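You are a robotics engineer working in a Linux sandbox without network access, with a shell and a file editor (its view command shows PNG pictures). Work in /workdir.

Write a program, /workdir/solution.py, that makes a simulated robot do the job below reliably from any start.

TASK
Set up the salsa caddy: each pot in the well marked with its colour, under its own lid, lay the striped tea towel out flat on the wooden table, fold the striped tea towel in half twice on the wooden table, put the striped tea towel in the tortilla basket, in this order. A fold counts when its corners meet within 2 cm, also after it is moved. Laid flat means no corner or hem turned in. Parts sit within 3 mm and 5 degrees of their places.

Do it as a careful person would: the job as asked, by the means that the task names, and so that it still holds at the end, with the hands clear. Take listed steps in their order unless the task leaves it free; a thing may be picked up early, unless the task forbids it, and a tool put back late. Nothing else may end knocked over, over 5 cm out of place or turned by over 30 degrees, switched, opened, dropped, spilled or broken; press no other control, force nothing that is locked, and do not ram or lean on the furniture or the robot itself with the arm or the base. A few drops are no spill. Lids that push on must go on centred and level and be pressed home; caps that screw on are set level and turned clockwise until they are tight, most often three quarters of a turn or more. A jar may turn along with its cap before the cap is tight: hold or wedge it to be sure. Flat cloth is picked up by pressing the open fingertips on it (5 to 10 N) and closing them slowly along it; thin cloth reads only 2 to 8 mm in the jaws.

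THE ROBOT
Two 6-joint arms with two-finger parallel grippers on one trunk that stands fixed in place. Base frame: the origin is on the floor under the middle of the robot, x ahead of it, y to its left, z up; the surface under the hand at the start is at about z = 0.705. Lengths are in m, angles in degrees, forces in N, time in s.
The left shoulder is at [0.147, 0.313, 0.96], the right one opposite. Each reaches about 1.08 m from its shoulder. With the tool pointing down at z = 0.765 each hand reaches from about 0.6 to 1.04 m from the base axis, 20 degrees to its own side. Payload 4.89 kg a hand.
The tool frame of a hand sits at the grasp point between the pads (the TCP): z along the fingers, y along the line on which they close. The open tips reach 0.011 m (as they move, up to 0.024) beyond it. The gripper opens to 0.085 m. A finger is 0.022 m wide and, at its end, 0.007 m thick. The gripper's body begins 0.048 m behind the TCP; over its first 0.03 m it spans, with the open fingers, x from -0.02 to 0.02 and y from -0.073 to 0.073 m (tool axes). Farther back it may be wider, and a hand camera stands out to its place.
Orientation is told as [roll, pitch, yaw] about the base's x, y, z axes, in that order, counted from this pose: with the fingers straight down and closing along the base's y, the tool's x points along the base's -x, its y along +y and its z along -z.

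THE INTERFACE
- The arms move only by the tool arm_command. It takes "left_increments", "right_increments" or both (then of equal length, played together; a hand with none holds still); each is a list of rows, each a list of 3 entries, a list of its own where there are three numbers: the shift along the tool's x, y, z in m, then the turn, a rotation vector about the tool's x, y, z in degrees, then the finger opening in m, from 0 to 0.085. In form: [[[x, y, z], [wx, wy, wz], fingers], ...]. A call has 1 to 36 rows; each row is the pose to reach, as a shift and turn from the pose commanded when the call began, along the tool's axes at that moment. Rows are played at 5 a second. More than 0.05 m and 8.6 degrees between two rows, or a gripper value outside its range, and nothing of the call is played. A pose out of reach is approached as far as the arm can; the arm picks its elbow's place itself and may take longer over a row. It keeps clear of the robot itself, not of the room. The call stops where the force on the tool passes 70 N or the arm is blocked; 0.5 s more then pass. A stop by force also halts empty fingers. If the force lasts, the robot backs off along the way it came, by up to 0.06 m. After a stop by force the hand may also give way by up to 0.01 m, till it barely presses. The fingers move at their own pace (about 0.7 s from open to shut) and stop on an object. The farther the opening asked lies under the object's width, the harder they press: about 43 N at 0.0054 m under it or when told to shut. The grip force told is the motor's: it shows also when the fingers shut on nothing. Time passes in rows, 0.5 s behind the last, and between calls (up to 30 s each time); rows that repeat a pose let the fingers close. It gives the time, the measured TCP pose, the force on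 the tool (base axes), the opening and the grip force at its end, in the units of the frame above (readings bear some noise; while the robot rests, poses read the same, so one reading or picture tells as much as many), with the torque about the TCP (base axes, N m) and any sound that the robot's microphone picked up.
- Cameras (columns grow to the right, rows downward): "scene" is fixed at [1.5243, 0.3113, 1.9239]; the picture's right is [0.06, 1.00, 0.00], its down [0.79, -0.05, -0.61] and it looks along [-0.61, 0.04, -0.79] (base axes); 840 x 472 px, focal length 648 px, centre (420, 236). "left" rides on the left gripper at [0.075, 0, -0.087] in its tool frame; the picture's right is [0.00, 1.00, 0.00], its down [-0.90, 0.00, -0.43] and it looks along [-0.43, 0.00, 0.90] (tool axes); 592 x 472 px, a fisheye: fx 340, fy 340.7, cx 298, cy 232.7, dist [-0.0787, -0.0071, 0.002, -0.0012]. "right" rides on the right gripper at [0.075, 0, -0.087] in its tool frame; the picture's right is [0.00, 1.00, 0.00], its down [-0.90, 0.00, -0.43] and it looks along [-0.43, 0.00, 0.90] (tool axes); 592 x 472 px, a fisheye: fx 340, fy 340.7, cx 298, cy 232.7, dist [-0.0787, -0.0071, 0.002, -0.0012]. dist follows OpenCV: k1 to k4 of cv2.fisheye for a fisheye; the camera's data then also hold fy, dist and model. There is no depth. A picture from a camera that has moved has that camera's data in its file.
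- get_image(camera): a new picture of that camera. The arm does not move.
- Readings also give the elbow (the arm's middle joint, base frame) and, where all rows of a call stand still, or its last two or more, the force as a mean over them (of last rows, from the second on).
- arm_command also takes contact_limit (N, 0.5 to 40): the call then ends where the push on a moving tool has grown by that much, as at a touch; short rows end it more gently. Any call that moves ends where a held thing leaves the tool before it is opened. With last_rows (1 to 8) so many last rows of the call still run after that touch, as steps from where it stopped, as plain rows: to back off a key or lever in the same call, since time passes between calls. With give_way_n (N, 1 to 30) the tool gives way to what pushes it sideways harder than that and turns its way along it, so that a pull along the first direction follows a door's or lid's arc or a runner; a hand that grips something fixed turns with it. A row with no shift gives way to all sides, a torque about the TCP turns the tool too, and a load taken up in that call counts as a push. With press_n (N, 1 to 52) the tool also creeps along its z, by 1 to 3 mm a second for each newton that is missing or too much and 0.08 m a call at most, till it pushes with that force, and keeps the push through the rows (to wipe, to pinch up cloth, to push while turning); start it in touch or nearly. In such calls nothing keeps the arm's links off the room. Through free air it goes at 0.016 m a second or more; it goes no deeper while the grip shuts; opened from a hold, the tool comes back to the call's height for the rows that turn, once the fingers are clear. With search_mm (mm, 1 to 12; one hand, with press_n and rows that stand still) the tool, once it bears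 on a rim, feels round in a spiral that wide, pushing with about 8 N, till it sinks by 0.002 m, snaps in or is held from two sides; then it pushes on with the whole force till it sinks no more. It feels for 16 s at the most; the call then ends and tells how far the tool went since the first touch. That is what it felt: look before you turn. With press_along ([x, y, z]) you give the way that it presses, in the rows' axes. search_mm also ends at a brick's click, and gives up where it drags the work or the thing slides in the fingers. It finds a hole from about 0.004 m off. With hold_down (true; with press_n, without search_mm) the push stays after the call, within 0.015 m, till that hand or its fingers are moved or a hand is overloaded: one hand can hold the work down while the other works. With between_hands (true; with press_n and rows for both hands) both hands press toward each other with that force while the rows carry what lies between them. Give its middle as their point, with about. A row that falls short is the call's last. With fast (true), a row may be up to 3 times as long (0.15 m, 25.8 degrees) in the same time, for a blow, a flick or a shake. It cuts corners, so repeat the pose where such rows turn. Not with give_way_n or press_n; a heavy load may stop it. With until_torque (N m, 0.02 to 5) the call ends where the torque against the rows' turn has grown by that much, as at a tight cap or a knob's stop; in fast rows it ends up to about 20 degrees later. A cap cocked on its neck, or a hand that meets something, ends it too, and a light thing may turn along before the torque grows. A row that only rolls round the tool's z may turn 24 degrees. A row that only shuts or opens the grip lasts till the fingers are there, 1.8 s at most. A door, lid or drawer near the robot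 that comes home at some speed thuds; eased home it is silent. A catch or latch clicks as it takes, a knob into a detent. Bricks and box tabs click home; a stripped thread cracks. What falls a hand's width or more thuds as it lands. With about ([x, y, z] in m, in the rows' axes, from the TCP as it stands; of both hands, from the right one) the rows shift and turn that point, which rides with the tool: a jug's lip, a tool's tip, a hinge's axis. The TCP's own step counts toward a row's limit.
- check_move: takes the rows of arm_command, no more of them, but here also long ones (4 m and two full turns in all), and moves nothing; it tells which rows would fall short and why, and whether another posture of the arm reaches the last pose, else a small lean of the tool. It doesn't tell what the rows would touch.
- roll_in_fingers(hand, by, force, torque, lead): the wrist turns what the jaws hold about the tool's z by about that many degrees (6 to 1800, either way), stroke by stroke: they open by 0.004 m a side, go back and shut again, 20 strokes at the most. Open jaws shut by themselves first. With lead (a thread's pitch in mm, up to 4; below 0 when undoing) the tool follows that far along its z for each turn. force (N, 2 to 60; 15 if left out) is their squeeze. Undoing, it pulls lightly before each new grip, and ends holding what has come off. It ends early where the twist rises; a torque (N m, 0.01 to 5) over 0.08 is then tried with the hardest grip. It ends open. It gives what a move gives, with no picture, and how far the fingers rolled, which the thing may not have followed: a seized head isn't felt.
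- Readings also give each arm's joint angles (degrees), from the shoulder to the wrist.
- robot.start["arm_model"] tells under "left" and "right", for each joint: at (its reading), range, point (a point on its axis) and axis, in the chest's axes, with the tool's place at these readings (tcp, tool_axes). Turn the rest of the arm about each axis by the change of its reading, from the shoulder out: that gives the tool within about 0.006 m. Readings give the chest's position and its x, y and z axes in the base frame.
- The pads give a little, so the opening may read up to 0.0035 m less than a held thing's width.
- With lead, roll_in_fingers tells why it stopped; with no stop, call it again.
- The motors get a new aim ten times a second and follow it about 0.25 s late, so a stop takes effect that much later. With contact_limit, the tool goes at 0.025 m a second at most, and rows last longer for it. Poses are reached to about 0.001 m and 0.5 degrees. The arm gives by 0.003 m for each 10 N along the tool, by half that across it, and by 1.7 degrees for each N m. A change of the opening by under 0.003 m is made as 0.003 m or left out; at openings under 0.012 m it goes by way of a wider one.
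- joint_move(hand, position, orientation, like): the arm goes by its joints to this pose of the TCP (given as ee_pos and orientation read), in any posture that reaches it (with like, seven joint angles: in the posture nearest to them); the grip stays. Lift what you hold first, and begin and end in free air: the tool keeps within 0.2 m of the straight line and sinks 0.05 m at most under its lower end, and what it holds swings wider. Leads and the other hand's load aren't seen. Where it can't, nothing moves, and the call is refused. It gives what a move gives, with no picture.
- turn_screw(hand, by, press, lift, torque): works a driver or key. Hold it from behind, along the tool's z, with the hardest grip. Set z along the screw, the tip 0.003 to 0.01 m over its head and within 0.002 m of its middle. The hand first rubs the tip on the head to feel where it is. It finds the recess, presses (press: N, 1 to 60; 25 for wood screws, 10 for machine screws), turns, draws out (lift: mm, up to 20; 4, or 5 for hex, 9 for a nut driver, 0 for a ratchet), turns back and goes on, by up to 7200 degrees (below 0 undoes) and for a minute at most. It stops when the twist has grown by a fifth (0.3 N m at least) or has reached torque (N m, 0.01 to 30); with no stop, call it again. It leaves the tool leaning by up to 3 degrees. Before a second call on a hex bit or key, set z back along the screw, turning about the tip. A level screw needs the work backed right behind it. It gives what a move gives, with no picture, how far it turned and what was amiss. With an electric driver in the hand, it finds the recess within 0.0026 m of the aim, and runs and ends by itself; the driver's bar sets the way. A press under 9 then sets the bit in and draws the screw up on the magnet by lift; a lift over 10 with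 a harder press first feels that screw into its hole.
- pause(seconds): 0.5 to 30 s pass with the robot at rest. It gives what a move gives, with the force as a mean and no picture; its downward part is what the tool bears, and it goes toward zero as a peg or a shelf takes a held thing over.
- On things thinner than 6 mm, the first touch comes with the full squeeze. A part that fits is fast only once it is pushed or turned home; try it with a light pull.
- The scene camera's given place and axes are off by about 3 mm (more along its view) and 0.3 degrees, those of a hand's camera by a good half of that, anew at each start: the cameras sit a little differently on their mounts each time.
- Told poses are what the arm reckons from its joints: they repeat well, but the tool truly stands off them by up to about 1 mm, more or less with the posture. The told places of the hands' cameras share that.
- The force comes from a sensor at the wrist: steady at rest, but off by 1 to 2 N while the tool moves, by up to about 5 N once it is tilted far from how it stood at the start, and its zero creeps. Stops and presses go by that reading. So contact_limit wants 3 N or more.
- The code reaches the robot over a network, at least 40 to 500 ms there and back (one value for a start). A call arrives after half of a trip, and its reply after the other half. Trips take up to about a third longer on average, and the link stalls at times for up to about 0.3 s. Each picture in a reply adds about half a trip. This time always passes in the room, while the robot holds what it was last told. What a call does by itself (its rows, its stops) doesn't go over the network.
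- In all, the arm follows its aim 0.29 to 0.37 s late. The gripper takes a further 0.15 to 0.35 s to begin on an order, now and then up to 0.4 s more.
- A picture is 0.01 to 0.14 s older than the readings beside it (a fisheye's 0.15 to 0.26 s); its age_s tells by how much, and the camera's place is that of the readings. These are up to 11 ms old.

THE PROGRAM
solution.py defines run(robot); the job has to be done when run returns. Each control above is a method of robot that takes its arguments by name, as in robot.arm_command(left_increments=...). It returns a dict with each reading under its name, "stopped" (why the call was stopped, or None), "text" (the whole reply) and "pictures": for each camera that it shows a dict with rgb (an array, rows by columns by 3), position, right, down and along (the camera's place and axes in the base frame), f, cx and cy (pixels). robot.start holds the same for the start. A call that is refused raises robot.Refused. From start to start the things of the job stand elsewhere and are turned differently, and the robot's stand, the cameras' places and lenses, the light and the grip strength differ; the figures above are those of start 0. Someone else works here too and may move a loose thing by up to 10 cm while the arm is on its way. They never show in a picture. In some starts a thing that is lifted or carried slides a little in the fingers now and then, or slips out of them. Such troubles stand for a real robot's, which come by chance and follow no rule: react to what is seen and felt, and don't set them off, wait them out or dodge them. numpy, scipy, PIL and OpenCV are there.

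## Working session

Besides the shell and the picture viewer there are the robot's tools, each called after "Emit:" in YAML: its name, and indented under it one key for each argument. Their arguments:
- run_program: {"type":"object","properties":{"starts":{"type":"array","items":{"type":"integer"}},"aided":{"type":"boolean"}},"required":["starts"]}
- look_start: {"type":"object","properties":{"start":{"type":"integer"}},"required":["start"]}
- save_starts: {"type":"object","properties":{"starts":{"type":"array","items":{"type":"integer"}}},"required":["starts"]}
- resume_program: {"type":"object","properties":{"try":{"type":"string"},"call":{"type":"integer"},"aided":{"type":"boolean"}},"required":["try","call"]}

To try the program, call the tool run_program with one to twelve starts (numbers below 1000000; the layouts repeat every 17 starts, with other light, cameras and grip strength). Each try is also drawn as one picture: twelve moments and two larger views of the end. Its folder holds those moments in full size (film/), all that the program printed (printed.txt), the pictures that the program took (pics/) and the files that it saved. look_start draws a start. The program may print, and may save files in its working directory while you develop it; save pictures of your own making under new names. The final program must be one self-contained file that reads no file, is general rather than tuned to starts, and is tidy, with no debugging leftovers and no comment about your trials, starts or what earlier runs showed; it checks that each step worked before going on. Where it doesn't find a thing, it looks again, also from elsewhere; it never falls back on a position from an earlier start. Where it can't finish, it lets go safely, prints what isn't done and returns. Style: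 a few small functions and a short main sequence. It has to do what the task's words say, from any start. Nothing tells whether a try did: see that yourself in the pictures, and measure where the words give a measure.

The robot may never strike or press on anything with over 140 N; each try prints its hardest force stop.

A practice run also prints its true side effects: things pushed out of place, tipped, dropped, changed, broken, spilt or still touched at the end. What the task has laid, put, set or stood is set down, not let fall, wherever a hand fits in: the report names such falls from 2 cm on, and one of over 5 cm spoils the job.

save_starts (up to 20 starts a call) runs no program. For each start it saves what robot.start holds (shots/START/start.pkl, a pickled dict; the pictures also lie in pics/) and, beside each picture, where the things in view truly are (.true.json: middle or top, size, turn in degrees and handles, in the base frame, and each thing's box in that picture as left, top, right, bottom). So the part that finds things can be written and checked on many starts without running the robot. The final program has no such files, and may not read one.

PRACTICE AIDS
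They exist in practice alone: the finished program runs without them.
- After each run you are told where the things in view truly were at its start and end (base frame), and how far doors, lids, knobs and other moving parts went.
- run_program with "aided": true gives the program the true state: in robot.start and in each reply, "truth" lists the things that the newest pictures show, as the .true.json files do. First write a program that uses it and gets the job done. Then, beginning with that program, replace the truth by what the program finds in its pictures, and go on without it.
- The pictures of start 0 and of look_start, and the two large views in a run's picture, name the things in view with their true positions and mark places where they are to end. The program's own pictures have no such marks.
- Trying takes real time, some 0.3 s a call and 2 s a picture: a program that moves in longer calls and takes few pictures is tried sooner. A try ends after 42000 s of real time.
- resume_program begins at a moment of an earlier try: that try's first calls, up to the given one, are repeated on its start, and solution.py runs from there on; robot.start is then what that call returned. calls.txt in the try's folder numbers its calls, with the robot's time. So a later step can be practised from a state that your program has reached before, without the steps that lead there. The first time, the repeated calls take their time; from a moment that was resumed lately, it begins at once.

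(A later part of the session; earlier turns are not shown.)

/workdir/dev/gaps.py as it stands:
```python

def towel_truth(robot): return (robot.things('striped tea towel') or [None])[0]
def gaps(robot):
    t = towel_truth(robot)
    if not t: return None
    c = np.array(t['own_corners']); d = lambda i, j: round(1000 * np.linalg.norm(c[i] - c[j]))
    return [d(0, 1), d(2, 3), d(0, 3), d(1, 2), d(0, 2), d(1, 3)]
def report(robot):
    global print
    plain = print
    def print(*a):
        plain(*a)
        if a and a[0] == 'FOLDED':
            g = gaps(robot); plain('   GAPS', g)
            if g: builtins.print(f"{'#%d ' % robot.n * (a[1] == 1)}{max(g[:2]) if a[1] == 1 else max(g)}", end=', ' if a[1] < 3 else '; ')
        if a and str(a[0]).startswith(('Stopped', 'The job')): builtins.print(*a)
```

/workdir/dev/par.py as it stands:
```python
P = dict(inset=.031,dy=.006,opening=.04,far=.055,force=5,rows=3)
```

View /workdir/viz/b.png

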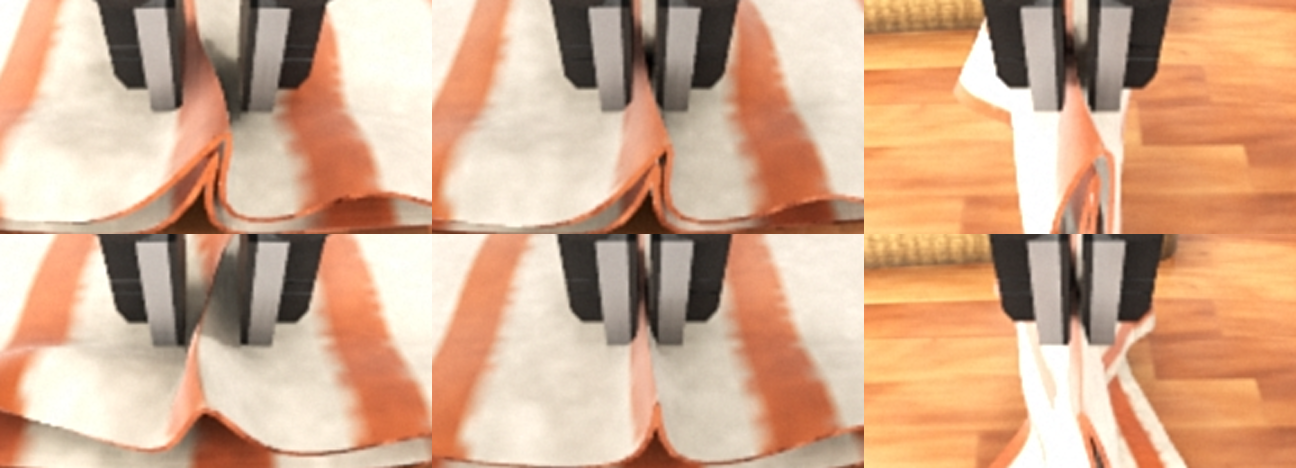

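```bash
cd /workdir; ls; wc -l src/*.py; cat build.py; cat x.sh; cat src/60_towel.py
```

```text
build.py
dev
m.py
mock.py
montage.py
pics
runs
seq.py
shots
solution.py
src
start0
t1.py
t10.py
t11.py
t12.py
t13.py
t14.py
t15.py
t16.py
t17.py
t18.py
t19.py
t2.py
t20.py
t21.py
t22.py
t23.py
t24.py
t25.py
t26.py
t3.py
t4.py
t5.py
t6.py
t7.py
t8.py
t9.py
tr.py
v.py
viz
x.sh
z.py
zz.py
  165 src/10_geom.py
  105 src/20_arms.py
  133 src/30_ware.py
  157 src/40_salsa.py
  208 src/50_see_towel.py
  337 src/60_towel.py
   18 src/70_main.py
 1123 total
import sys,glob
files=[f for f in sorted(glob.glob('src/*.py'))]+sys.argv[1:]
open('solution.py','w').write(''.join(open(f).read() for f in files))
compile(open('solution.py').read(),'solution.py','exec')
#!/bin/bash
# x.sh eNN "dict args"
echo "P = dict($2)" > dev/par.py; python3 build.py dev/log.py dev/x.py dev/gaps.py dev/par.py dev/$1.py


# ---------------------------------------------------------------- handling the towel

PINCH, TOUCH = 0.04, TABLE + 0.026          # the opening for a pinch; the TCP's height with the fingertips on the table
OTHER = {'left': 'right', 'right': 'left'}
Fold = namedtuple('Fold', 'before inset opening lean rest tilt leave')
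Fold.__doc__ = """The towel's size before; how the hands pinch it and lean apart; how far from the table's edge
they set the fold down, and how tilted; where they then go, ahead and up."""
FOLDS = (Fold(before=np.array([WIDE, LONG]), inset=0.016, opening=PINCH, lean=0, rest=0.245, tilt=0, leave=(0.035, 0.008)),
         Fold(before=np.array([LONG / 2, WIDE]), inset=0.014, opening=0.05, lean=20, rest=0.21, tilt=20, leave=(0.025, 0.04)))
PACKET = np.array([WIDE / 2, LONG / 2])


class Lost(Exception):
    """The towel is not where, or not as, it should be."""


class Towel:
    """Works on the towel in the room between the table's edge, the caddy and the basket."""

    def __init__(self, arms, caddy):
        wells = np.array(list(caddy.wells.values()))
        self.arms, self.holding, self.basket = arms, set(), None
        self.edge, self.y = wells[:, 0].mean() - 0.14, wells[:, 1].min() - 0.33

    # looking

    def aside(self, hand):
        return To(at((self.edge + 0.12, self.y + 0.42 * SIDE[hand]), 1.08), 0, OPEN)

    def view(self, xy, z=TABLE + 0.455, yaw=0):
        self.arms.move({'left': [To(at(xy, z), yaw, OPEN)], 'right': [self.aside('right')]})
        return self.arms.picture('left')

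    def room(self):
        return Grid((self.edge, self.edge + 0.36), (self.y - 0.275, self.y + 0.275), 0.002)

    def look(self):
        """The towel on the table; it is fetched there if it lies in the basket."""
        for shift in ((0, 0), (0, 0), (0.05, 0.1), (0.05, -0.1)):
            cloth = Cloth(self.view(np.add((self.edge + 0.175, self.y), shift)), self.room())
            if cloth.area > 0.008:
                return cloth
            self.fetch(self.look_in_basket())
        raise GiveUp('the towel is not to be seen')

    def look_in_basket(self):
        middle = self.basket.middle
        return Cloth(self.view(middle - (0.04, 0), TABLE + 0.4), Grid.around(middle, 0.2, 0.002), TABLE + 0.01)

    def look_closely(self):
        """The whole of the folded towel."""
        cloth = self.look()
        return Cloth(self.view(cloth.box().middle + (0.02, 0), TABLE + 0.3), self.room()).whole()

    def find_edge(self):
        for shift in (0, -0.08, 0.08):
            edge = find_table_edge(self.view((self.edge + 0.175 + shift, self.y)))
            if edge:
                return edge + 0.004
        raise GiveUp("the table's edge is not to be seen")

    def find_basket(self):
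        for shift in ((0, 0), (-0.05, 0.15), (-0.05, -0.15)):
            near = np.add((self.edge + 0.46, self.y + 0.07), shift)
            basket = find_basket(self.view(near - (0.04, 0), TABLE + 0.345), near)
            if basket:
                return basket._replace(middle=basket.middle + 0.006)
        raise GiveUp('the tortilla basket is not to be seen')

    def make_room(self):
        """Square the basket up, and ease it back a little if the towel would not fit before it."""
        self.edge, self.basket, arms = self.find_edge(), self.find_basket(), self.arms
        for _ in range(2):
            basket = self.basket
            if corners_of(basket)[:, 0].min() > self.edge + WIDE + 0.05 and abs(basket.angle) < 4:
                break
            wall = (BASKET[1] + 0.006) / 2
            grasp = at(basket.middle + wall * ray(basket.angle + 90), TABLE + 0.04)
            goal = at(basket.middle + (np.clip(self.edge + 0.495 - basket.middle[0], 0, 0.035), wall), grasp[2])
            arms.move({'left': [To(grasp + 0.1 * UP, basket.angle, 0.055), To(grasp + 0.035 * UP)]})
            if not arms.move({'left': [To(grasp)]}, step=0.005, contact_limit=5):
                arms.move({'left': [To(opening=0.002)]})
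                if 0.003 < arms.opening('left') < 0.02:
                    arms.move({'left': [To(goal, 0)]}, step=0.008)
                arms.move({'left': [To(opening=0.04)]})
            arms.move({'left': [arms.above('left', 0.08)]})
            self.basket = self.find_basket()

    # taking hold, carrying and letting go

    def holds(self, hand):
        return self.arms.opening(hand) > 0.0004

    def carry(self, ways, step=0.035):
        if self.arms.move(ways, step) or not all(map(self.holds, self.holding)):
            raise Lost

    def pinch(self, spots, draw=0.0, force=6, opening=PINCH):
        """Gather cloth at {hand: waypoint}; meanwhile the hands may draw inward, so that the inner fingers stay put."""
        arms = self.arms
        self.carry({hand: [spot._replace(position=at(spot.position, TOUCH + rise), opening=opening) for rise in (0.13, 0.04)]
                    for hand, spot in spots.items()}, 0.045)
        arms.move({hand: [arms.above(hand, -0.048)] for hand in spots}, step=0.005, contact_limit=4)
        if max(arms.position(hand)[2] for hand in spots) < TOUCH + 0.022:
            arms.move({hand: [To(), To()] for hand in spots}, press_n=force)
            arms.move({hand: [arms.toward(hand, arms.aim[hand].position - draw * SIDE[hand] * at(ray(spot.yaw + 90), 0))._replace(opening=0.012)]
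                       for hand, spot in spots.items()}, step=0.004, press_n=force)
            arms.move({hand: [arms.above(hand, 0.003)._replace(opening=0)] for hand in spots})
        arms.move({hand: [arms.above(hand, 0.03)] for hand in spots}, step=0.015)
        self.holding |= {hand for hand in spots if self.holds(hand) and arms.aim[hand].opening == 0}
        return self.holding >= set(spots)

    def abreast(self, span, *way, opening=None):
        """Waypoints (distance from the table's edge, height) for both hands, side by side."""
        return {hand: [To(at((max(self.edge + x, 0.31), self.y + span / 2 * side), TOUCH + rise), 0, opening) for x, rise in way]
                for hand, side in SIDE.items()}

    def stretch(self, height, most):
        """Hold the towel up between the hands and part them till it is taut; gives the span."""
        def span():
            return np.linalg.norm(self.arms.position('left') - self.arms.position('right'))
        self.carry(self.abreast(np.clip(span() - 0.015, 0.17, most), (0.18, height)))
        self.arms.move(self.abreast(most, (0.18, height)), step=0.005, contact_limit=3)
        if not all(map(self.holds, SIDE)):
            raise Lost
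        print('   SPAN', r3(span() - 0.004))
        return span() - 0.004

    def spread(self, span, way, x):
        """Draw the stretched towel down onto the table. The pinched ends land moving inward, so that no tip
        gets under them, and the opening fingers stroke them out again."""
        self.carry(self.abreast(span, *way, (x, 0.025)), 0.03)
        self.carry(self.abreast(span - 0.04, (x + np.copysign(0.02, way[-1][0] - x), 0.002)), 0.008)
        self.arms.move({hand: [To()] + out for hand, out in self.abreast(span + PINCH + 0.012, (x, 0.002), opening=PINCH).items()},
                       step=0.006, press_n=3)
        self.rise()

    def rise(self):
        self.arms.move({hand: [self.arms.above(hand, 0.09)] for hand in self.holding})
        self.holding = set()

    def let_go(self, hands):
        arms = self.arms
        for hand in hands:
            arms.move({hand: [To(opening=PINCH), arms.above(hand, max(0.9 - arms.position(hand)[2], 0)), self.aside(hand)]})
        self.holding -= set(hands)

    def put_down(self):
        """Lay whatever is still held down in the middle of the room and let go."""
        arms = self.arms
        self.holding = set(filter(self.holds, self.holding))
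        self.let_go(sorted(set(SIDE) - self.holding))
        if self.holding:
            way = ((0.1, 1.0), (0.17, TOUCH + 0.015)) if len(self.holding) == 2 else ((-0.08, 1.15), (0.17, TOUCH + 0.015))
            arms.move({hand: [To(at((self.edge + 0.16, self.y + y * SIDE[hand]), z), 0) for y, z in way] for hand in self.holding})
            arms.move({hand: [To(opening=PINCH)] for hand in self.holding})
            self.rise()

    def fetch(self, cloth):
        """Bring the towel from the basket back onto the table."""
        if cloth.area > 0.004:
            if self.pinch({'left': To(cloth.pinch_spot(self.basket.middle, [90], 0.008)[0], 0)}):
                self.arms.move({'left': [To(at(self.basket.middle, TABLE + 0.42))]})
            self.put_down()

    # laying it out flat

    def take_tip(self, cloth, tip, hand, attempt):
        """Pinch along the stripes or across them: a slanting pinch would crease the corner into a dog-ear."""
        angles = wrap(cloth.stripes(tip.point + 0.03 * tip.inward) + np.array([0, 90]), 180, heading(tip.inward))
        yaws = sorted(wrap(angles + 90 * SIDE[hand]), key=abs)
        yaws = [wrap(yaws[0], 180) if abs(yaws[0]) > 130 else yaws[0]] + [yaw for yaw in yaws[1:] if abs(yaw) < 110]
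        xy, angle = cloth.pinch_spot(tip.point + 0.033 * tip.inward, np.add(yaws, 90), 0.004 + 0.003 * attempt)
        return self.pinch({hand: To(xy, angle - 90)}, force=6 + attempt)

    def take_tail(self, holder):
        """Let the towel hang from one hand, trail its lowest corner over the table and take that with the other hand."""
        hand, side, arms = OTHER[holder], SIDE[holder], self.arms
        start, path = np.array([self.edge + 0.08, self.y - 0.13 * side]), np.array([0.17, 0.35 * side])
        self.carry({holder: [arms.above(holder, 0.15), To(at(start, TOUCH + 0.53), 0), To(), To()], hand: [self.aside(hand)]}, 0.045)
        self.carry({holder: [To(at(start + share * path, TOUCH + rise)) for share, rise in ((0.3, 0.36), (0.75, 0.34), (1, 0.22))]}, 0.03)
        for attempt in range(3):
            self.carry({hand: [To(at(start + (0.1, 0.03 * side), TABLE + 0.32), 0, OPEN)]}, 0.045)
            cloth = Cloth(arms.picture(hand), self.room())
            tip = cloth.area > 0.003 and min(cloth.tips(), key=lambda tip: unit(path) @ tip.point + 0.01 * np.clip(tip.flaw, 1, 3))
            if not tip or np.linalg.norm(tip.point - arms.position(holder)[:2]) < 0.2:
                self.carry({holder: [To(arms.aim[holder].position + (0.02, 0.015 * side, -0.07))]})
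            elif self.take_tip(cloth, tip, hand, attempt):
                return
        raise Lost

    def open_up(self, cloth, attempt):
        """Stretch the towel between opposite corners and lay it down, which brings a long hem to the top."""
        tips = sorted(cloth.tips(), key=lambda tip: np.clip(tip.flaw, 1, 2) + 3 * tip.bulk)
        tip = tips[attempt // 2 % len(tips)]
        holder = 'right' if tip.point[1] < cloth.points[:, 1].mean() else 'left'
        self.arms.move({OTHER[holder]: [self.aside(OTHER[holder])]})
        if not self.take_tip(cloth, tip, holder, attempt % 2):
            raise Lost
        self.take_tail(holder)
        self.spread(self.stretch(0.31, 0.45), [(0.4, 0.3)], 0.07)

    def lay_by_hem(self, hem):
        """Lift the towel by the ends of a long hem and draw it onto the table again, the same face up."""
        if not self.pinch({hand: To(getattr(hem, hand), heading(hem.left - hem.right) - 90) for hand in SIDE}, draw=0.017):
            raise Lost
        high = WIDE + 0.032
        span = self.stretch(high, LONG - 0.06)
        if hem.side > 0:
            self.spread(span, [(-0.04, high), (-0.04, high - 0.14)], WIDE - 0.006)
        else:
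            self.spread(span, [(WIDE + 0.142, high)], 0.048)

    def stroke_out(self, cloth, corner):
        """Push a turned-in corner outward with the closed fingertips."""
        outward = unit(np.sign(corner - cloth.box().middle)) @ [ray(cloth.box().angle), ray(cloth.box().angle + 90)]
        hand = 'left' if outward[1] > 0 else 'right'
        start, yaw = corner - 0.07 * outward, wrap(heading(outward) - 90, 180)
        self.carry({hand: [To(at(start, TOUCH + rise), yaw, 0) for rise in (0.13, 0.005)], OTHER[hand]: [self.aside(OTHER[hand])]})
        self.arms.move({hand: [To(at(corner, TOUCH + 0.003))]}, step=0.005, contact_limit=5)
        self.arms.move({hand: [self.arms.above(hand, 0.09)]})

    def flatten(self):
        """The far hem is taken if it can be, since drawing the towel over the table's edge smooths it."""
        passes, failures = 0, 0
        for _ in range(40):
            cloth = self.look()
            whole = cloth.whole()
            print('LOOK', r3([whole.area / LONG / WIDE, whole.unevenness()], 2), r3([c.flaw for c in whole.corners()], 1), r3(whole.box().size))
            if whole.unevenness() < 1:
                return whole
            ears, hems = whole.dog_ears(), sorted(cloth.long_hems(), key=lambda hem: hem.side < 0)
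            try:
                if ears and passes == 2:
                    print('DO stroke', len(ears))
                    for corner in ears:
                        self.stroke_out(whole, corner)
                    passes += 1
                elif hems and passes < 6 and failures < 2:
                    hem = hems[(failures + (passes == 4)) % len(hems)]
                    print('DO hem', hem.side)
                    self.lay_by_hem(hem)
                    passes += 1
                else:
                    print('DO open')
                    passes = 0
                    self.open_up(cloth, failures)
                failures = 0
            except Lost:
                print('LOST')
                failures += 1
                self.put_down()
        raise GiveUp('the towel does not lie flat')

    # folding and stowing

    def fold(self, cloth, fold):
        """Lift the towel by both ends of its middle line, so that the halves hang together. Turn it square to the
        table's edge and draw it over that onto the table again, the fold ahead."""
        near, far = cloth.halving_line(fold.inset)
        middle, start, half = (near + far) / 2, heading(far - near), np.linalg.norm(far - near) / 2

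        def hands(*poses):
            return {hand: [To(at(xy + side * half * ray(angle), TOUCH + rise), angle, None,
                              chain([0, tilt, 0], side * fold.lean * at(ray(angle + 90), 0)))
                           for xy, rise, angle, tilt in poses] for hand, side in SIDE.items()}

        if not self.pinch({hand: way[0] for hand, way in hands((middle, 0, start, 0)).items()}, opening=fold.opening):
            self.arms.move({hand: [self.arms.above(hand, -0.025)] for hand in SIDE}, step=0.015)
            self.let_go(SIDE)
            return
        y = self.y if fold is FOLDS[0] else np.clip(self.basket.middle[1], self.y - 0.1, self.y + 0.1)
        high, back, rest = fold.before[1] / 2 + 0.035, np.array([max(self.edge - 0.05, 0.3), y]), self.edge + fold.rest
        self.carry(hands(*[(middle + (back - middle) * share, high, start + (90 - start) * share, 0) for share in np.linspace(0, 1, 5)],
                         (back, 0.07, 90, 0)), 0.025)
        self.carry(hands(((self.edge + 0.03, y), 0.03, 90, 0), ((rest - 0.025, y), 0.025, 90, fold.tilt), ((rest, y), 0.008, 90, fold.tilt)), 0.02)
        self.arms.move({hand: [To(opening=0.02)] for hand in SIDE})
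        self.arms.move(hands(((rest + fold.leave[0], y), fold.leave[1], 90, fold.tilt)), step=0.012)
        self.rise()

    def stow(self, cloth):
        """Take the last fold by its faces, lift it over the basket's rim and draw the rest of the towel in behind it."""
        arms, box, basket = self.arms, cloth.box(), self.basket
        spine, way = cloth.halving_line(0)[1], ray(box.angle)
        self.carry({'left': [To(at(spine, TOUCH + rise), box.angle + 90, 0.05) for rise in (0.1, 0.03)]})
        arms.move({'left': [To(at(spine, TOUCH + 0.008))]}, step=0.005, contact_limit=6)
        arms.move({'left': [To(at(spine - 0.015 * way, TOUCH + 0.009), opening=0)]})
        if not self.holds('left'):
            self.let_go(['left'])
            return False
        self.holding, ahead = {'left'}, ray(basket.angle)

        def over(distance, rise, lean):
            position = at(basket.middle + distance * ahead, TOUCH + rise)
            return To(position, basket.angle + 90, None, max(lean, np.linalg.norm(lean_to_reach('left', position))) * at(ray(basket.angle - 90), 0))
        self.carry({'left': [over(-0.16, 0.085, 0), over(-0.07, 0.09, 0), over(0.02, 0.045, 15)]}, 0.02)
        self.carry({'left': [over(0.055, 0.03, 25), over(0.068, 0.022, 27)]}, 0.015)
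        arms.move({'left': [To(opening=0.02)]})
        self.rise()
        return True

    def fold_and_check(self, cloth, fold, after):
        """Make a fold, again if the pinch failed, and check the shape that it leaves."""
        for _ in range(3):
            self.fold(cloth, fold)
            cloth = self.look_closely()
            print('FOLDED', 1 + (fold is FOLDS[1]), r3(cloth.box().size), r3(cloth.area / cloth.box().size.prod(), 2))
            if cloth.measures(after):
                return cloth
            if not cloth.measures(fold.before):
                break
        raise Lost

    def put_away(self):
        """Fold the flat towel twice and stow it; begin again from the flat towel whenever that goes wrong."""
        for _ in range(6):
            try:
                cloth = self.fold_and_check(self.flatten(), FOLDS[0], FOLDS[1].before)
                cloth = self.fold_and_check(cloth, FOLDS[1], PACKET)
                for _ in range(3):
                    self.basket = self.find_basket()
                    if self.stow(cloth):
                        break
                    cloth = self.look_closely()
                    if not cloth.measures(PACKET):
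                        raise Lost
                cloth = self.look_in_basket().whole()
                print('FOLDED', 3, r3(cloth.box().size), r3(cloth.area / cloth.box().size.prod(), 2), r3(cloth.box().middle - self.basket.middle))
                if cloth.measures(PACKET) and np.linalg.norm(cloth.box().middle - self.basket.middle) < 0.035:
                    return
                self.fetch(cloth)
            except Lost:
                print('LOST FOLD')
                self.put_down()
        raise GiveUp('the towel is not folded and in the basket')
```

```bash
cd /workdir; cat src/10_geom.py src/20_arms.py src/50_see_towel.py src/70_main.py
```

```text
"""Set up the salsa caddy, then spread, fold and stow the striped tea towel."""
from collections import Counter, namedtuple
from copy import copy
from itertools import permutations, product

import cv2
import numpy as np
from scipy import ndimage
from scipy.optimize import least_squares
from scipy.spatial.transform import Rotation

SIDE = {'left': 1, 'right': -1}
UP = np.array([0.0, 0.0, 1.0])
WOOD = np.array([1.32, 1.0, 0.745])


class GiveUp(Exception):
    """A step cannot be finished."""


# ---------------------------------------------------------------- geometry

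def unit(v):
    return np.asarray(v, float) / (np.linalg.norm(v) + 1e-12)


def heading(v):
    return float(np.degrees(np.arctan2(v[1], v[0])))


def ray(angle):
    return np.array([np.cos(np.radians(angle)), np.sin(np.radians(angle))])


def wrap(angle, period=360.0, middle=0.0):
    return (angle - middle + period / 2) % period - period / 2 + middle


def at(xy, z):
    return np.array([xy[0], xy[1], z], float)


def turn(rotation_vector):
    return Rotation.from_rotvec(rotation_vector, degrees=True).as_matrix()


def chain(second, first):
    """One turn after another, all as rotation vectors."""
    return Rotation.from_matrix(turn(second) @ turn(first)).as_rotvec(degrees=True)


def lean_between(a, b):
    """The shortest turn from one direction to another, as a rotation vector."""
    return unit(np.cross(a, b)) * np.degrees(np.arctan2(np.linalg.norm(np.cross(a, b)), np.dot(a, b)))


def tool(yaw=0.0, roll=0.0, pitch=0.0):
    """Tool axes for an orientation as the robot tells it."""
    return Rotation.from_euler('xyz', [roll, pitch, yaw], degrees=True).as_matrix() @ np.diag([-1.0, 1.0, -1.0])


def project(picture, points):
    """Pixels (column, row) of points of the base frame."""
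    axes = np.array([picture['right'], picture['down'], picture['along']], float)
    local = (np.asarray(points, float) - picture['position']) @ axes.T
    across = np.hypot(local[..., 0], local[..., 1]) + 1e-9
    angle = np.minimum(np.arctan2(across, local[..., 2]), 1.35)
    if picture.get('model') == 'fisheye':
        radius = angle * np.polyval([*picture['dist'][::-1], 1.0], angle ** 2)
    else:
        radius = np.tan(angle)
    return np.stack([picture['cx'] + picture['f'] * radius * local[..., 0] / across,
                     picture['cy'] + picture.get('fy', picture['f']) * radius * local[..., 1] / across], -1)


def onto_level(picture, points, z):
    """Where the lines of sight through some points meet the level z."""
    eye = np.array(picture['position'], float)
    return eye[:2] + (points[..., :2] - eye[:2]) * ((z - eye[2]) / (points[..., 2:] - eye[2]))


def unhidden(picture, pixels):
    """Which pixels show the room rather than the camera's rim or the open fingers."""
    u, v = pixels[..., 0], pixels[..., 1]
    rows, columns = picture['rgb'].shape[:2]
    inside = (u > 1) & (v > 1) & (u < columns - 2) & (v < rows - 2)
    if picture.get('model') != 'fisheye':
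        return inside
    u, v = np.abs(u - picture['cx']), v - picture['cy']
    return inside & (np.hypot(u, v) < 292) & ((v < 34) | ((u < 88) & (v < 170)) | (v < 34 + 0.9 * (u - 160)) & (v < 95))


def colour_gains(picture):
    """The gains for red, green and blue that give the wood in a picture its usual hue."""
    r, g, b = picture['rgb'].reshape(-1, 3).T + 1.0
    wood = (r > np.maximum(110, 1.25 * b)) & (g < 250)
    if np.sum(wood & (r < 250)) < 2000:
        return np.ones(3)
    return WOOD / [np.median((r / g)[wood & (r < 250)]), 1, np.median((b / g)[wood])]


def balanced(picture, gains):
    """The picture without its colour cast; overexposed red is restored from green and blue as it would be on wood."""
    r, g, b = np.moveaxis(picture['rgb'] * gains, -1, 0)
    restored = np.minimum(g + np.clip(1.25 * (g - b), 0, 0.32 * g), 255)
    return dict(picture, rgb=np.float32(np.dstack([np.maximum(r, restored * (picture['rgb'][..., 0] > 250)), g, b]).clip(0, 255)))


def sample(picture, points):
    """Colours that a picture shows at a sheet of points, and where it shows any."""
    pixels = project(picture, points).astype(np.float32)
    colours = cv2.remap(picture['rgb'], pixels[..., 0], pixels[..., 1], cv2.INTER_LINEAR)
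    return colours.astype(np.float32) + 1, unhidden(picture, pixels)


class Grid:
    """A level raster: rows run along x, columns along y."""

    def __init__(self, x, y, cell):
        self.cell, self.origin = cell, np.array([x[0], y[0]])
        self.xy = np.stack(np.meshgrid(np.arange(*x, cell), np.arange(*y, cell), indexing='ij'), -1)

    @classmethod
    def around(cls, xy, half, cell):
        return cls((xy[0] - half, xy[0] + half), (xy[1] - half, xy[1] + half), cell)

    def points(self, z):
        return np.dstack([self.xy, np.full(self.xy.shape[:2], z)])

    def read(self, image, xy):
        index = (np.asarray(xy) - self.origin) / self.cell
        return ndimage.map_coordinates(image.astype(np.float32), np.moveaxis(np.atleast_2d(index), -1, 0), order=1)

    def blur(self, image, sigma):
        return ndimage.gaussian_filter(image.astype(np.float32), sigma / self.cell)

    def depth(self, mask):
        """The distance to the mask's border, negative outside it."""
        inside, outside = (cv2.distanceTransform(np.pad(m, 1, constant_values=edge).astype(np.uint8), cv2.DIST_L2, 5)
                           for m, edge in ((mask, False), (~mask, True)))
        return (np.where(inside > 0, inside - 0.5, 0.5 - outside))[1:-1, 1:-1] * self.cell

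    def border(self, mask):
        """Points along the mask's outer borders."""
        contours, _ = cv2.findContours(mask.astype(np.uint8), cv2.RETR_EXTERNAL, cv2.CHAIN_APPROX_NONE)
        return self.origin + np.vstack([c[:, 0, ::-1] for c in contours] + [np.zeros((0, 2))]) * self.cell

    def morph(self, mask, operation, diameter):
        size = int(round(diameter / self.cell)) | 1
        kernel = cv2.getStructuringElement(cv2.MORPH_ELLIPSE, (size, size))
        padded = np.pad(mask.astype(np.uint8), size)
        return cv2.morphologyEx(padded, operation, kernel)[size:-size, size:-size] > 0


def parts(mask):
    labels, count = ndimage.label(mask)
    return [labels == k for k in range(1, count + 1)]


def biggest(mask, weight=None):
    """The connected part of a mask that has the most weight."""
    labels, count = ndimage.label(mask)
    if not count:
        return mask
    return labels == 1 + np.argmax(ndimage.sum(mask if weight is None else weight, labels, range(1, count + 1)))


# ---------------------------------------------------------------- the arms

OPEN = 0.085
To = namedtuple('To', 'position yaw opening lean', defaults=(None, None, None, None))
To.__doc__ = """A waypoint. What is None stays as it is; without a lean the hand leans just enough to reach."""


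def lean_to_reach(hand, position):
    """The least outward lean (a rotation vector) that brings a position within the arm's reach."""
    outward = position[:2] - (0.06, 0.42 * SIDE[hand])
    radius = np.sqrt(max(outward @ outward - 0.134 ** 2, 0))
    for angle in range(0, 61):
        cos, sin = ray(angle)
        if np.hypot(radius - 0.242 * sin - 0.1 * cos, position[2] + 0.242 * cos - 0.1 * sin - 0.96) < 0.8:
            break
    return angle * at(ray(heading(outward) - 90), 0)


class Arms:
    """Plays waypoints on one arm or both and keeps the latest readings."""

    def __init__(self, robot):
        self.robot, self.now = robot, dict(robot.start)
        self.aim = {hand: self.measured(hand, min(self.opening(hand), OPEN)) for hand in SIDE}
        self.gains = {hand: colour_gains(robot.start['pictures'][hand]) for hand in SIDE}

    def position(self, hand):
        return np.array(self.now[hand + '_ee_pos'], float)

    def force(self, hand):
        return np.array(self.now[hand + '_ft_force'], float)

    def moment(self, hand):
        return np.array(self.now[hand + '_moment'], float)

    def opening(self, hand):
        return self.now[hand + '_opening']

    def axes(self, hand):
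        roll, pitch, yaw = self.now[hand + '_orientation']
        return tool(yaw, roll, pitch)

    def measured(self, hand, opening):
        """The pose that the arm must be aiming at, from where it stands and how hard it pushes."""
        axes = self.axes(hand)
        lean = lean_between(-UP, axes[:, 2])
        push = max(0.0, -self.force(hand) @ axes[:, 2])
        position = self.position(hand) + axes[:, 2] * 0.0003 * push * (push > 2.5)
        return To(position, heading(turn(-lean) @ -axes[:, 0]), opening, lean)

    def rows(self, ways, step):
        """The same number of poses for each hand, so that the hands pass their waypoints together."""
        rows, last = {hand: [] for hand in ways}, {hand: self.aim[hand] for hand in ways}
        for index in range(max(map(len, ways.values()))):
            goals, count = {}, 1
            for hand, way in ways.items():
                goal, old = way[index] if index < len(way) else To(), last[hand]
                if goal.position is not None and goal.lean is None:
                    goal = goal._replace(lean=lean_to_reach(hand, np.asarray(goal.position)))
                goals[hand] = goal = To(*(o if g is None else np.asarray(g, float) for o, g in zip(old, goal)))
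                angle = np.hypot(goal.yaw - old.yaw, np.linalg.norm(goal.lean - old.lean))
                count = max(count, int(np.ceil(max(np.linalg.norm(goal.position - old.position) / step, angle / 8))))
            for hand, goal in goals.items():
                rows[hand] += [To(*(o + (g - o) * k / count for o, g in zip(last[hand], goal)))
                               for k in range(1, count + 1)]
            last = goals
        return rows

    def increments(self, hand, poses):
        start = self.aim[hand]
        back = (turn(start.lean) @ tool(start.yaw)).T
        return [[(back @ (pose.position - start.position)).tolist(),
                 Rotation.from_matrix(back @ turn(pose.lean) @ tool(pose.yaw)).as_rotvec(degrees=True).tolist(),
                 float(np.clip(pose.opening, 0, OPEN))] for pose in poses]

    def move(self, ways, step=0.045, **options):
        """Play {hand: waypoints}; tells why the move stopped early, if it did."""
        rows = self.rows(ways, step)
        for first in range(0, max(map(len, rows.values())), 36):
            part = {hand: poses[first:first + 36] for hand, poses in rows.items()}
            reply = self.robot.arm_command(**{hand + '_increments': self.increments(hand, poses)
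                                              for hand, poses in part.items()}, **options)
            self.now.update(reply)
            stopped = reply['stopped']
            for hand, poses in part.items():
                found = self.measured(hand, poses[-1].opening)
                astray = np.linalg.norm(found.position - poses[-1].position)
                self.aim[hand] = found if astray > 0.0025 or reply['stopped'] or 'press_n' in options else poses[-1]
                if astray > 0.02 and not options:
                    stopped = stopped or 'fell short'
            if stopped:
                return stopped
        return None

    def toward(self, hand, position):
        """The waypoint that shifts the hand without turning it."""
        return To(position, lean=self.aim[hand].lean)

    def above(self, hand, rise):
        return self.toward(hand, self.aim[hand].position + rise * UP)

    def picture(self, hand):
        return balanced(self.robot.get_image(camera=hand)['pictures'][hand], self.gains[hand])


# ---------------------------------------------------------------- seeing the towel and its surroundings

LONG, WIDE = 0.434, 0.311
BASKET, BASKET_RIM = np.array([0.214, 0.278]), TABLE + 0.036
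Box = namedtuple('Box', 'middle angle size')       # a level rectangle; size is along the angle and across it
Tip = namedtuple('Tip', 'point inward along across flaw bulk')
Tip.__doc__ = """A tip of the outline with its ways into the cloth. The flaw is under 1 for a flat corner of the towel;
the bulk is the share of its surroundings that the cloth covers."""
Hem = namedtuple('Hem', 'right left side')         # side is 1 if the cloth lies toward the robot


def warmth(rgb):
    """About 0 for white, 0.5 to 1 for wood, more for the stripes."""
    return ndimage.gaussian_filter(np.log(rgb[..., 0] / rgb[..., 2]), 0.6)


def corners_of(box):
    return box.middle + (np.array([(-1, -1), (1, -1), (1, 1), (-1, 1)]) * box.size / 2) @ [ray(box.angle), ray(box.angle + 90)]


def find_table_edge(picture):
    """The x at which the bright, warm table top begins."""
    x, y, _ = picture['position']
    grid = Grid((x - 0.135, x + 0.05), (y - 0.2, y + 0.2), 0.001)
    rgb, seen = sample(picture, grid.points(TABLE))
    wood = warmth(rgb) + np.log(rgb[..., 0])
    steps = np.median((wood[6:] - wood[:-6]) * seen[:-6], 1)
    return grid.xy[3 + steps.argmax(), 0, 0] if steps.max() > 0.25 else None


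def find_basket(picture, near):
    """The basket's opening, which is yellower than all around it, or None."""
    grid, best = Grid.around((0, 0), 0.3, 0.003), (0.05, None)
    inner, outer = (tuple(np.rint(size[::-1] / grid.cell).astype(int) | 1) for size in (BASKET, BASKET + 0.06))
    for angle in np.arange(-36, 37, 1.5):
        xy = near + grid.xy @ np.array([ray(angle), ray(angle + 90)])
        rgb, seen = sample(picture, np.dstack([xy, np.full(xy.shape[:2], BASKET_RIM)]))
        yellow = np.log(rgb[..., 1] ** 2 / rgb[..., 0] / rgb[..., 2])
        yellow = np.clip(yellow - np.median(yellow[seen]), -0.05, 0.25) * seen
        score = 2.5 * (cv2.blur(yellow, inner) - cv2.blur(yellow, outer))
        if score.max() > best[0]:
            best = score.max(), Box(xy[np.unravel_index(score.argmax(), score.shape)], angle, BASKET)
    return best[1]


class Cloth:
    """The towel's white bands in one steep picture, with the stripes between them."""

    def __init__(self, picture, grid, z=TABLE + 0.002):
        self.rgb, self.seen = sample(picture, grid.points(z))
        self.grid, self.warm = grid, warmth(self.rgb)
        self.white = self.white_bands(self.rgb, self.seen)
        body = ndimage.binary_fill_holes(grid.morph(self.white, cv2.MORPH_CLOSE, 0.022))
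        self.cover(body & grid.morph(biggest(grid.morph(body, cv2.MORPH_OPEN, 0.016)), cv2.MORPH_DILATE, 0.014), self.white)
        rows, columns = np.gradient(grid.blur(self.warm, 0.002))
        self.grain = -(rows + 1j * columns) ** 2 * (self.depth > 0.004)      # twice the stripes' direction
        self.lay = np.arctan2(grid.blur(self.grain.imag, 0.01), grid.blur(self.grain.real, 0.01))
        self.white_depth = grid.depth(self.white & self.mask)

    def cover(self, mask, sharp):
        """Take a mask as the cloth; its rim counts where it is sharp."""
        self.mask, self.points, self.depth = mask, self.grid.xy[mask], self.grid.depth(mask)
        self.area, self.rim = len(self.points) * self.grid.cell ** 2, mask & sharp & (self.depth < self.grid.cell)

    def whole(self):
        """The cloth with a stripe that runs along its rim; the stripes farther in teach how it differs from the ground."""
        grid, colour, whole = self.grid, np.log(self.rgb), copy(self)
        stripes = colour[(self.white_depth < -0.003) & (self.depth > 0.004)]
        ground = colour[self.seen & (np.abs(self.depth + 0.022) < 0.008)]
        if min(len(stripes), len(ground)) > 50:
            contrast = stripes.mean(0) - ground.mean(0)
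            weights = np.linalg.solve(np.cov(stripes.T) + np.cov(ground.T) + 1e-4 * np.eye(3), contrast)
            hem = ((colour - ground.mean(0)) @ weights > 0.6 * contrast @ weights) & (self.depth > -0.016)
            whole.cover(biggest(grid.morph(grid.morph(self.mask | hem, cv2.MORPH_CLOSE, 0.006), cv2.MORPH_OPEN, 0.006)), True)
        return whole

    def white_bands(self, rgb, seen):
        """Grow the surely white up to sharp edges; glare fades softly into the wood and so stays out."""
        grid, blue = self.grid, rgb[..., 2]
        ground = ndimage.grey_closing(self.warm, size=2 * [int(0.07 / grid.cell)])
        sure = seen & (ground - self.warm > 0.5) & (blue > 1.25 * np.median(blue[seen]))
        sure &= biggest(grid.morph(grid.morph(sure, cv2.MORPH_CLOSE, 0.022), cv2.MORPH_OPEN, 0.02))
        if not sure.any():
            return sure
        excess, dim = self.warm - np.median(self.warm[sure]), blue / np.median(blue[sure])
        beside_edge = grid.morph(ndimage.gaussian_gradient_magnitude(self.warm, 1) > 0.07, cv2.MORPH_DILATE, 0.012)
        seeds = np.where(sure & beside_edge & (np.abs(excess) < 0.07), 1, 2 * (~seen | (np.abs(excess - 0.1) > 0.32) | (dim < 0.45)))
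        image = np.uint8(np.clip(np.dstack([60 + 200 * excess, 100 * dim, 0 * dim]), 0, 255))
        labels = cv2.watershed(np.pad(image, ((1, 1), (1, 1), (0, 0))), np.pad(seeds.astype(np.int32), 1))[1:-1, 1:-1]
        return (labels == 1) | (labels < 0) & (excess < 0.35)

    def inside(self, xy):
        return self.grid.read(self.depth, xy)

    def tips(self):
        hull = cv2.approxPolyDP(cv2.convexHull(np.float32(1000 * self.points)), 6, True)[:, 0].astype(float) / 1000
        return [self.tip_at(point) for point in hull]

    def tip_at(self, point):
        """One of the towel's corners has two straight edges that meet squarely, one of them along the stripes."""
        distance = np.linalg.norm(self.grid.xy - point, axis=-1)
        inward, bulk = unit(self.grid.xy[self.mask & (distance < 0.05)].mean(0) - point), self.mask[distance < 0.05].mean()
        grain = self.grain[distance < 0.08].sum()
        rim = self.grid.xy[self.rim & (distance > 0.02) & (distance < 0.08)]
        edges = [rim[side * (rim - point) @ ray(heading(inward) + 90) > 0] for side in (1, -1)]
        if min(map(len, edges)) < 10:
            return Tip(point, inward, inward, inward, 9.0, bulk)
        ways, normals = np.array([np.linalg.svd(edge - edge.mean(0))[2] for edge in edges]).swapaxes(0, 1)
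        apex = np.linalg.lstsq(normals, [edge.mean(0) @ normal for edge, normal in zip(edges, normals)], rcond=None)[0]
        along, across = sorted((way * np.sign(way @ inward) for way in ways), key=lambda way: abs(wrap(2 * heading(way) - np.degrees(np.angle(grain)))))
        flaw = max(np.linalg.norm(self.points - apex, axis=1).min() / 0.008, abs(along @ across) / 0.25,
                   max(np.std(edge @ normal) for edge, normal in zip(edges, normals)) / 0.0027,
                   abs(wrap(2 * heading(along) - np.degrees(np.angle(grain)))) / 25)
        return Tip(apex if flaw < 2 else point, inward, along, across, flaw, bulk)

    def pinch_spot(self, point, angles, margin):
        """The place nearest to a point where both fingertips rest on cloth, and the line along which they close."""
        spots = Grid.around(point, 0.09, 0.002).xy.reshape(-1, 2)
        best = (np.inf, None, None)
        for angle in angles:
            tips = np.array(list(product((-0.0235, 0, 0.0235), (-0.008, 0.008)))) @ [ray(angle), ray(angle + 90)]
            cost = np.linalg.norm(spots - point, axis=1) + 5 * np.maximum(margin - self.inside(spots[:, None] + tips).min(1), 0)
            best = min(best, (cost.min(), spots[cost.argmin()], angle), key=lambda choice: choice[0])
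        return best[1:]

    def stripes(self, xy, reach=0.04):
        """The heading of the stripes about a point."""
        return np.degrees(np.angle(self.grain[np.linalg.norm(self.grid.xy - xy, axis=-1) < reach].sum())) / 2

    def parallel(self, angle):
        """1 where the stripes run at this heading, -1 where they run across it."""
        return np.cos(self.lay - np.radians(2 * angle))

    def long_bands(self):
        """The middle lines, from right to left, of the white bands that show for nearly the towel's length."""
        across, along = np.moveaxis(Grid((-0.24, 0.24), (-0.3, 0.3), 0.003).xy[..., None], 2, 0)
        runs, bands = [], []
        for angle, bend in product(range(30, 151, 3), (-0.5, 0, 0.5)):
            xy = self.points.mean(0) + along * ray(angle) + (across + bend * along ** 2) * ray(angle + 90)
            inside = self.grid.read(np.minimum(1000 * self.white_depth - 1.5, self.parallel(angle) - 0.3), xy) > 0
            labels, _ = ndimage.label(inside, [[0, 0, 0], [1, 1, 1], [0, 0, 0]])
            runs += [xy[run][0] for run in ndimage.find_objects(labels) if run[1].stop - run[1].start > 112]
        for run in sorted(runs, key=len, reverse=True):
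            if all(np.linalg.norm(band - run[len(run) // 2], axis=1).min() > 0.025 for band in bands):
                shifts = np.outer(np.linspace(-0.016, 0.016, 17), ray(heading(run[-1] - run[0]) + 90))
                middle = shifts[self.grid.read(self.white_depth, run[:, None] + shifts).argmax(1)]
                bands.append(run + ndimage.median_filter(middle, (21, 1)))
        return bands

    def long_hems(self):
        """Where to pinch the long hems that lie on top, the best first: in their outermost white band, near its ends."""
        hems, tips = [], self.tips()
        for band in self.long_bands():
            angle = heading(band[-1] - band[0])
            across, neighbour = ray(angle + 90), (self.parallel(angle) > 0.6) & (self.white_depth > 0.009)
            beside = [self.grid.read(neighbour, band + np.array([0.04, 0.05])[:, None, None] * side * across).max(0).mean() for side in (1, -1)]
            if min(beside) > 0.3 or max(beside) < 0.45:
                continue
            side, spots, merit = np.sign(beside[0] - beside[1]), [], 0.003 * len(band)
            for end, inward in ((band[0], ray(angle)), (band[-1], -ray(angle))):
                spot = end + 0.03 * inward - 0.014 * side * across
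                tip = min(tips, key=lambda tip: np.linalg.norm(tip.point - end))
                if np.linalg.norm(tip.point - end) < 0.06:
                    spot += inward * min((tip.point - end) @ inward, 0)
                    merit += 0.03 * (2 - min(tip.flaw, 2))
                spots.append(self.pinch_spot(spot, [angle], 0.004)[0])
            hems.append((merit, Hem(*spots, side)))
        return [hem for _, hem in sorted(hems, key=lambda pair: -pair[0])]

    def box(self):
        """The least rectangle around the outline, its first size more along x."""
        middle, size, angle = cv2.minAreaRect(np.float32(1000 * self.points))
        return Box(np.array(middle) / 1000, wrap(angle, 90), np.array(size)[::1 if abs(wrap(angle, 180)) < 45 else -1] / 1000)

    def corners(self):
        """The tips nearest to the corners of the box."""
        return [self.tip_at(self.points[np.linalg.norm(self.points - xy, axis=1).argmin()]) for xy in corners_of(self.box())]

    def unevenness(self):
        """Under 1 if the towel lies flat: it has its full size, and no corner or hem is turned in."""
        corners = self.corners()
        a, b, c, d = (corner.point for corner in corners)
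        sides = np.linalg.norm([b - a, c - d, d - a, c - b], axis=1)
        return max(*(corner.flaw / 1.15 for corner in corners), *np.abs(sides - (WIDE, WIDE, LONG, LONG)) / 0.014,
                   (1 - self.area / WIDE / LONG) / 0.035)

    def measures(self, size):
        """Whether the outline is a well filled rectangle of about this size."""
        found = self.box().size if self.area else np.zeros(2)
        return np.abs(found - size - 0.004).max() < 0.02 and self.area > 0.9 * found.prod()

    def dog_ears(self):
        """The corners of the box that a towel which otherwise lies flat leaves bare."""
        if not self.measures(np.array([WIDE, LONG])):
            return []
        return [xy for xy, tip in zip(corners_of(self.box()), self.corners())
                if tip.flaw > 1.15 and 0.007 < np.linalg.norm(self.points - xy, axis=1).min() < 0.04]

    def halving_line(self, inset):
        """Two points, near its ends, of the line that runs away from the robot and halves the cloth."""
        axes = np.array([ray(self.box().angle), ray(self.box().angle + 90)])
        along, across = axes @ self.points.T
        core = along[np.abs(across - across.mean()) < 0.025]
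        ends = np.percentile(core, 0.5) + inset, np.percentile(core, 99.5) - inset
        return np.array([(end, (np.max(section) + np.min(section)) / 2) for end in ends
                         for section in [across[np.abs(along - end) < 0.022]]]) @ axes


# ---------------------------------------------------------------- the job

def run(robot):
    arms, todo = Arms(robot), ['set up the salsa caddy', 'lay out, fold and stow the tea towel']
    try:
        arms.move({'right': [To([0.45, -0.25, 1.1], 0)], 'left': [To([0.575, 0.58, 1.05], 0)]})
        salsa = Salsa(arms)
        salsa.set_up()
        todo.pop(0)
        towel = Towel(arms, salsa.caddy)
        towel.make_room()
        towel.put_away()
        print('The job is done.')
    except GiveUp as reason:
        print(f"Stopped because {reason}. Not done: {'; '.join(todo)}.")
    arms.move({hand: [arms.above(hand, max(1.05 - arms.position(hand)[2], 0))] for hand in SIDE})
```

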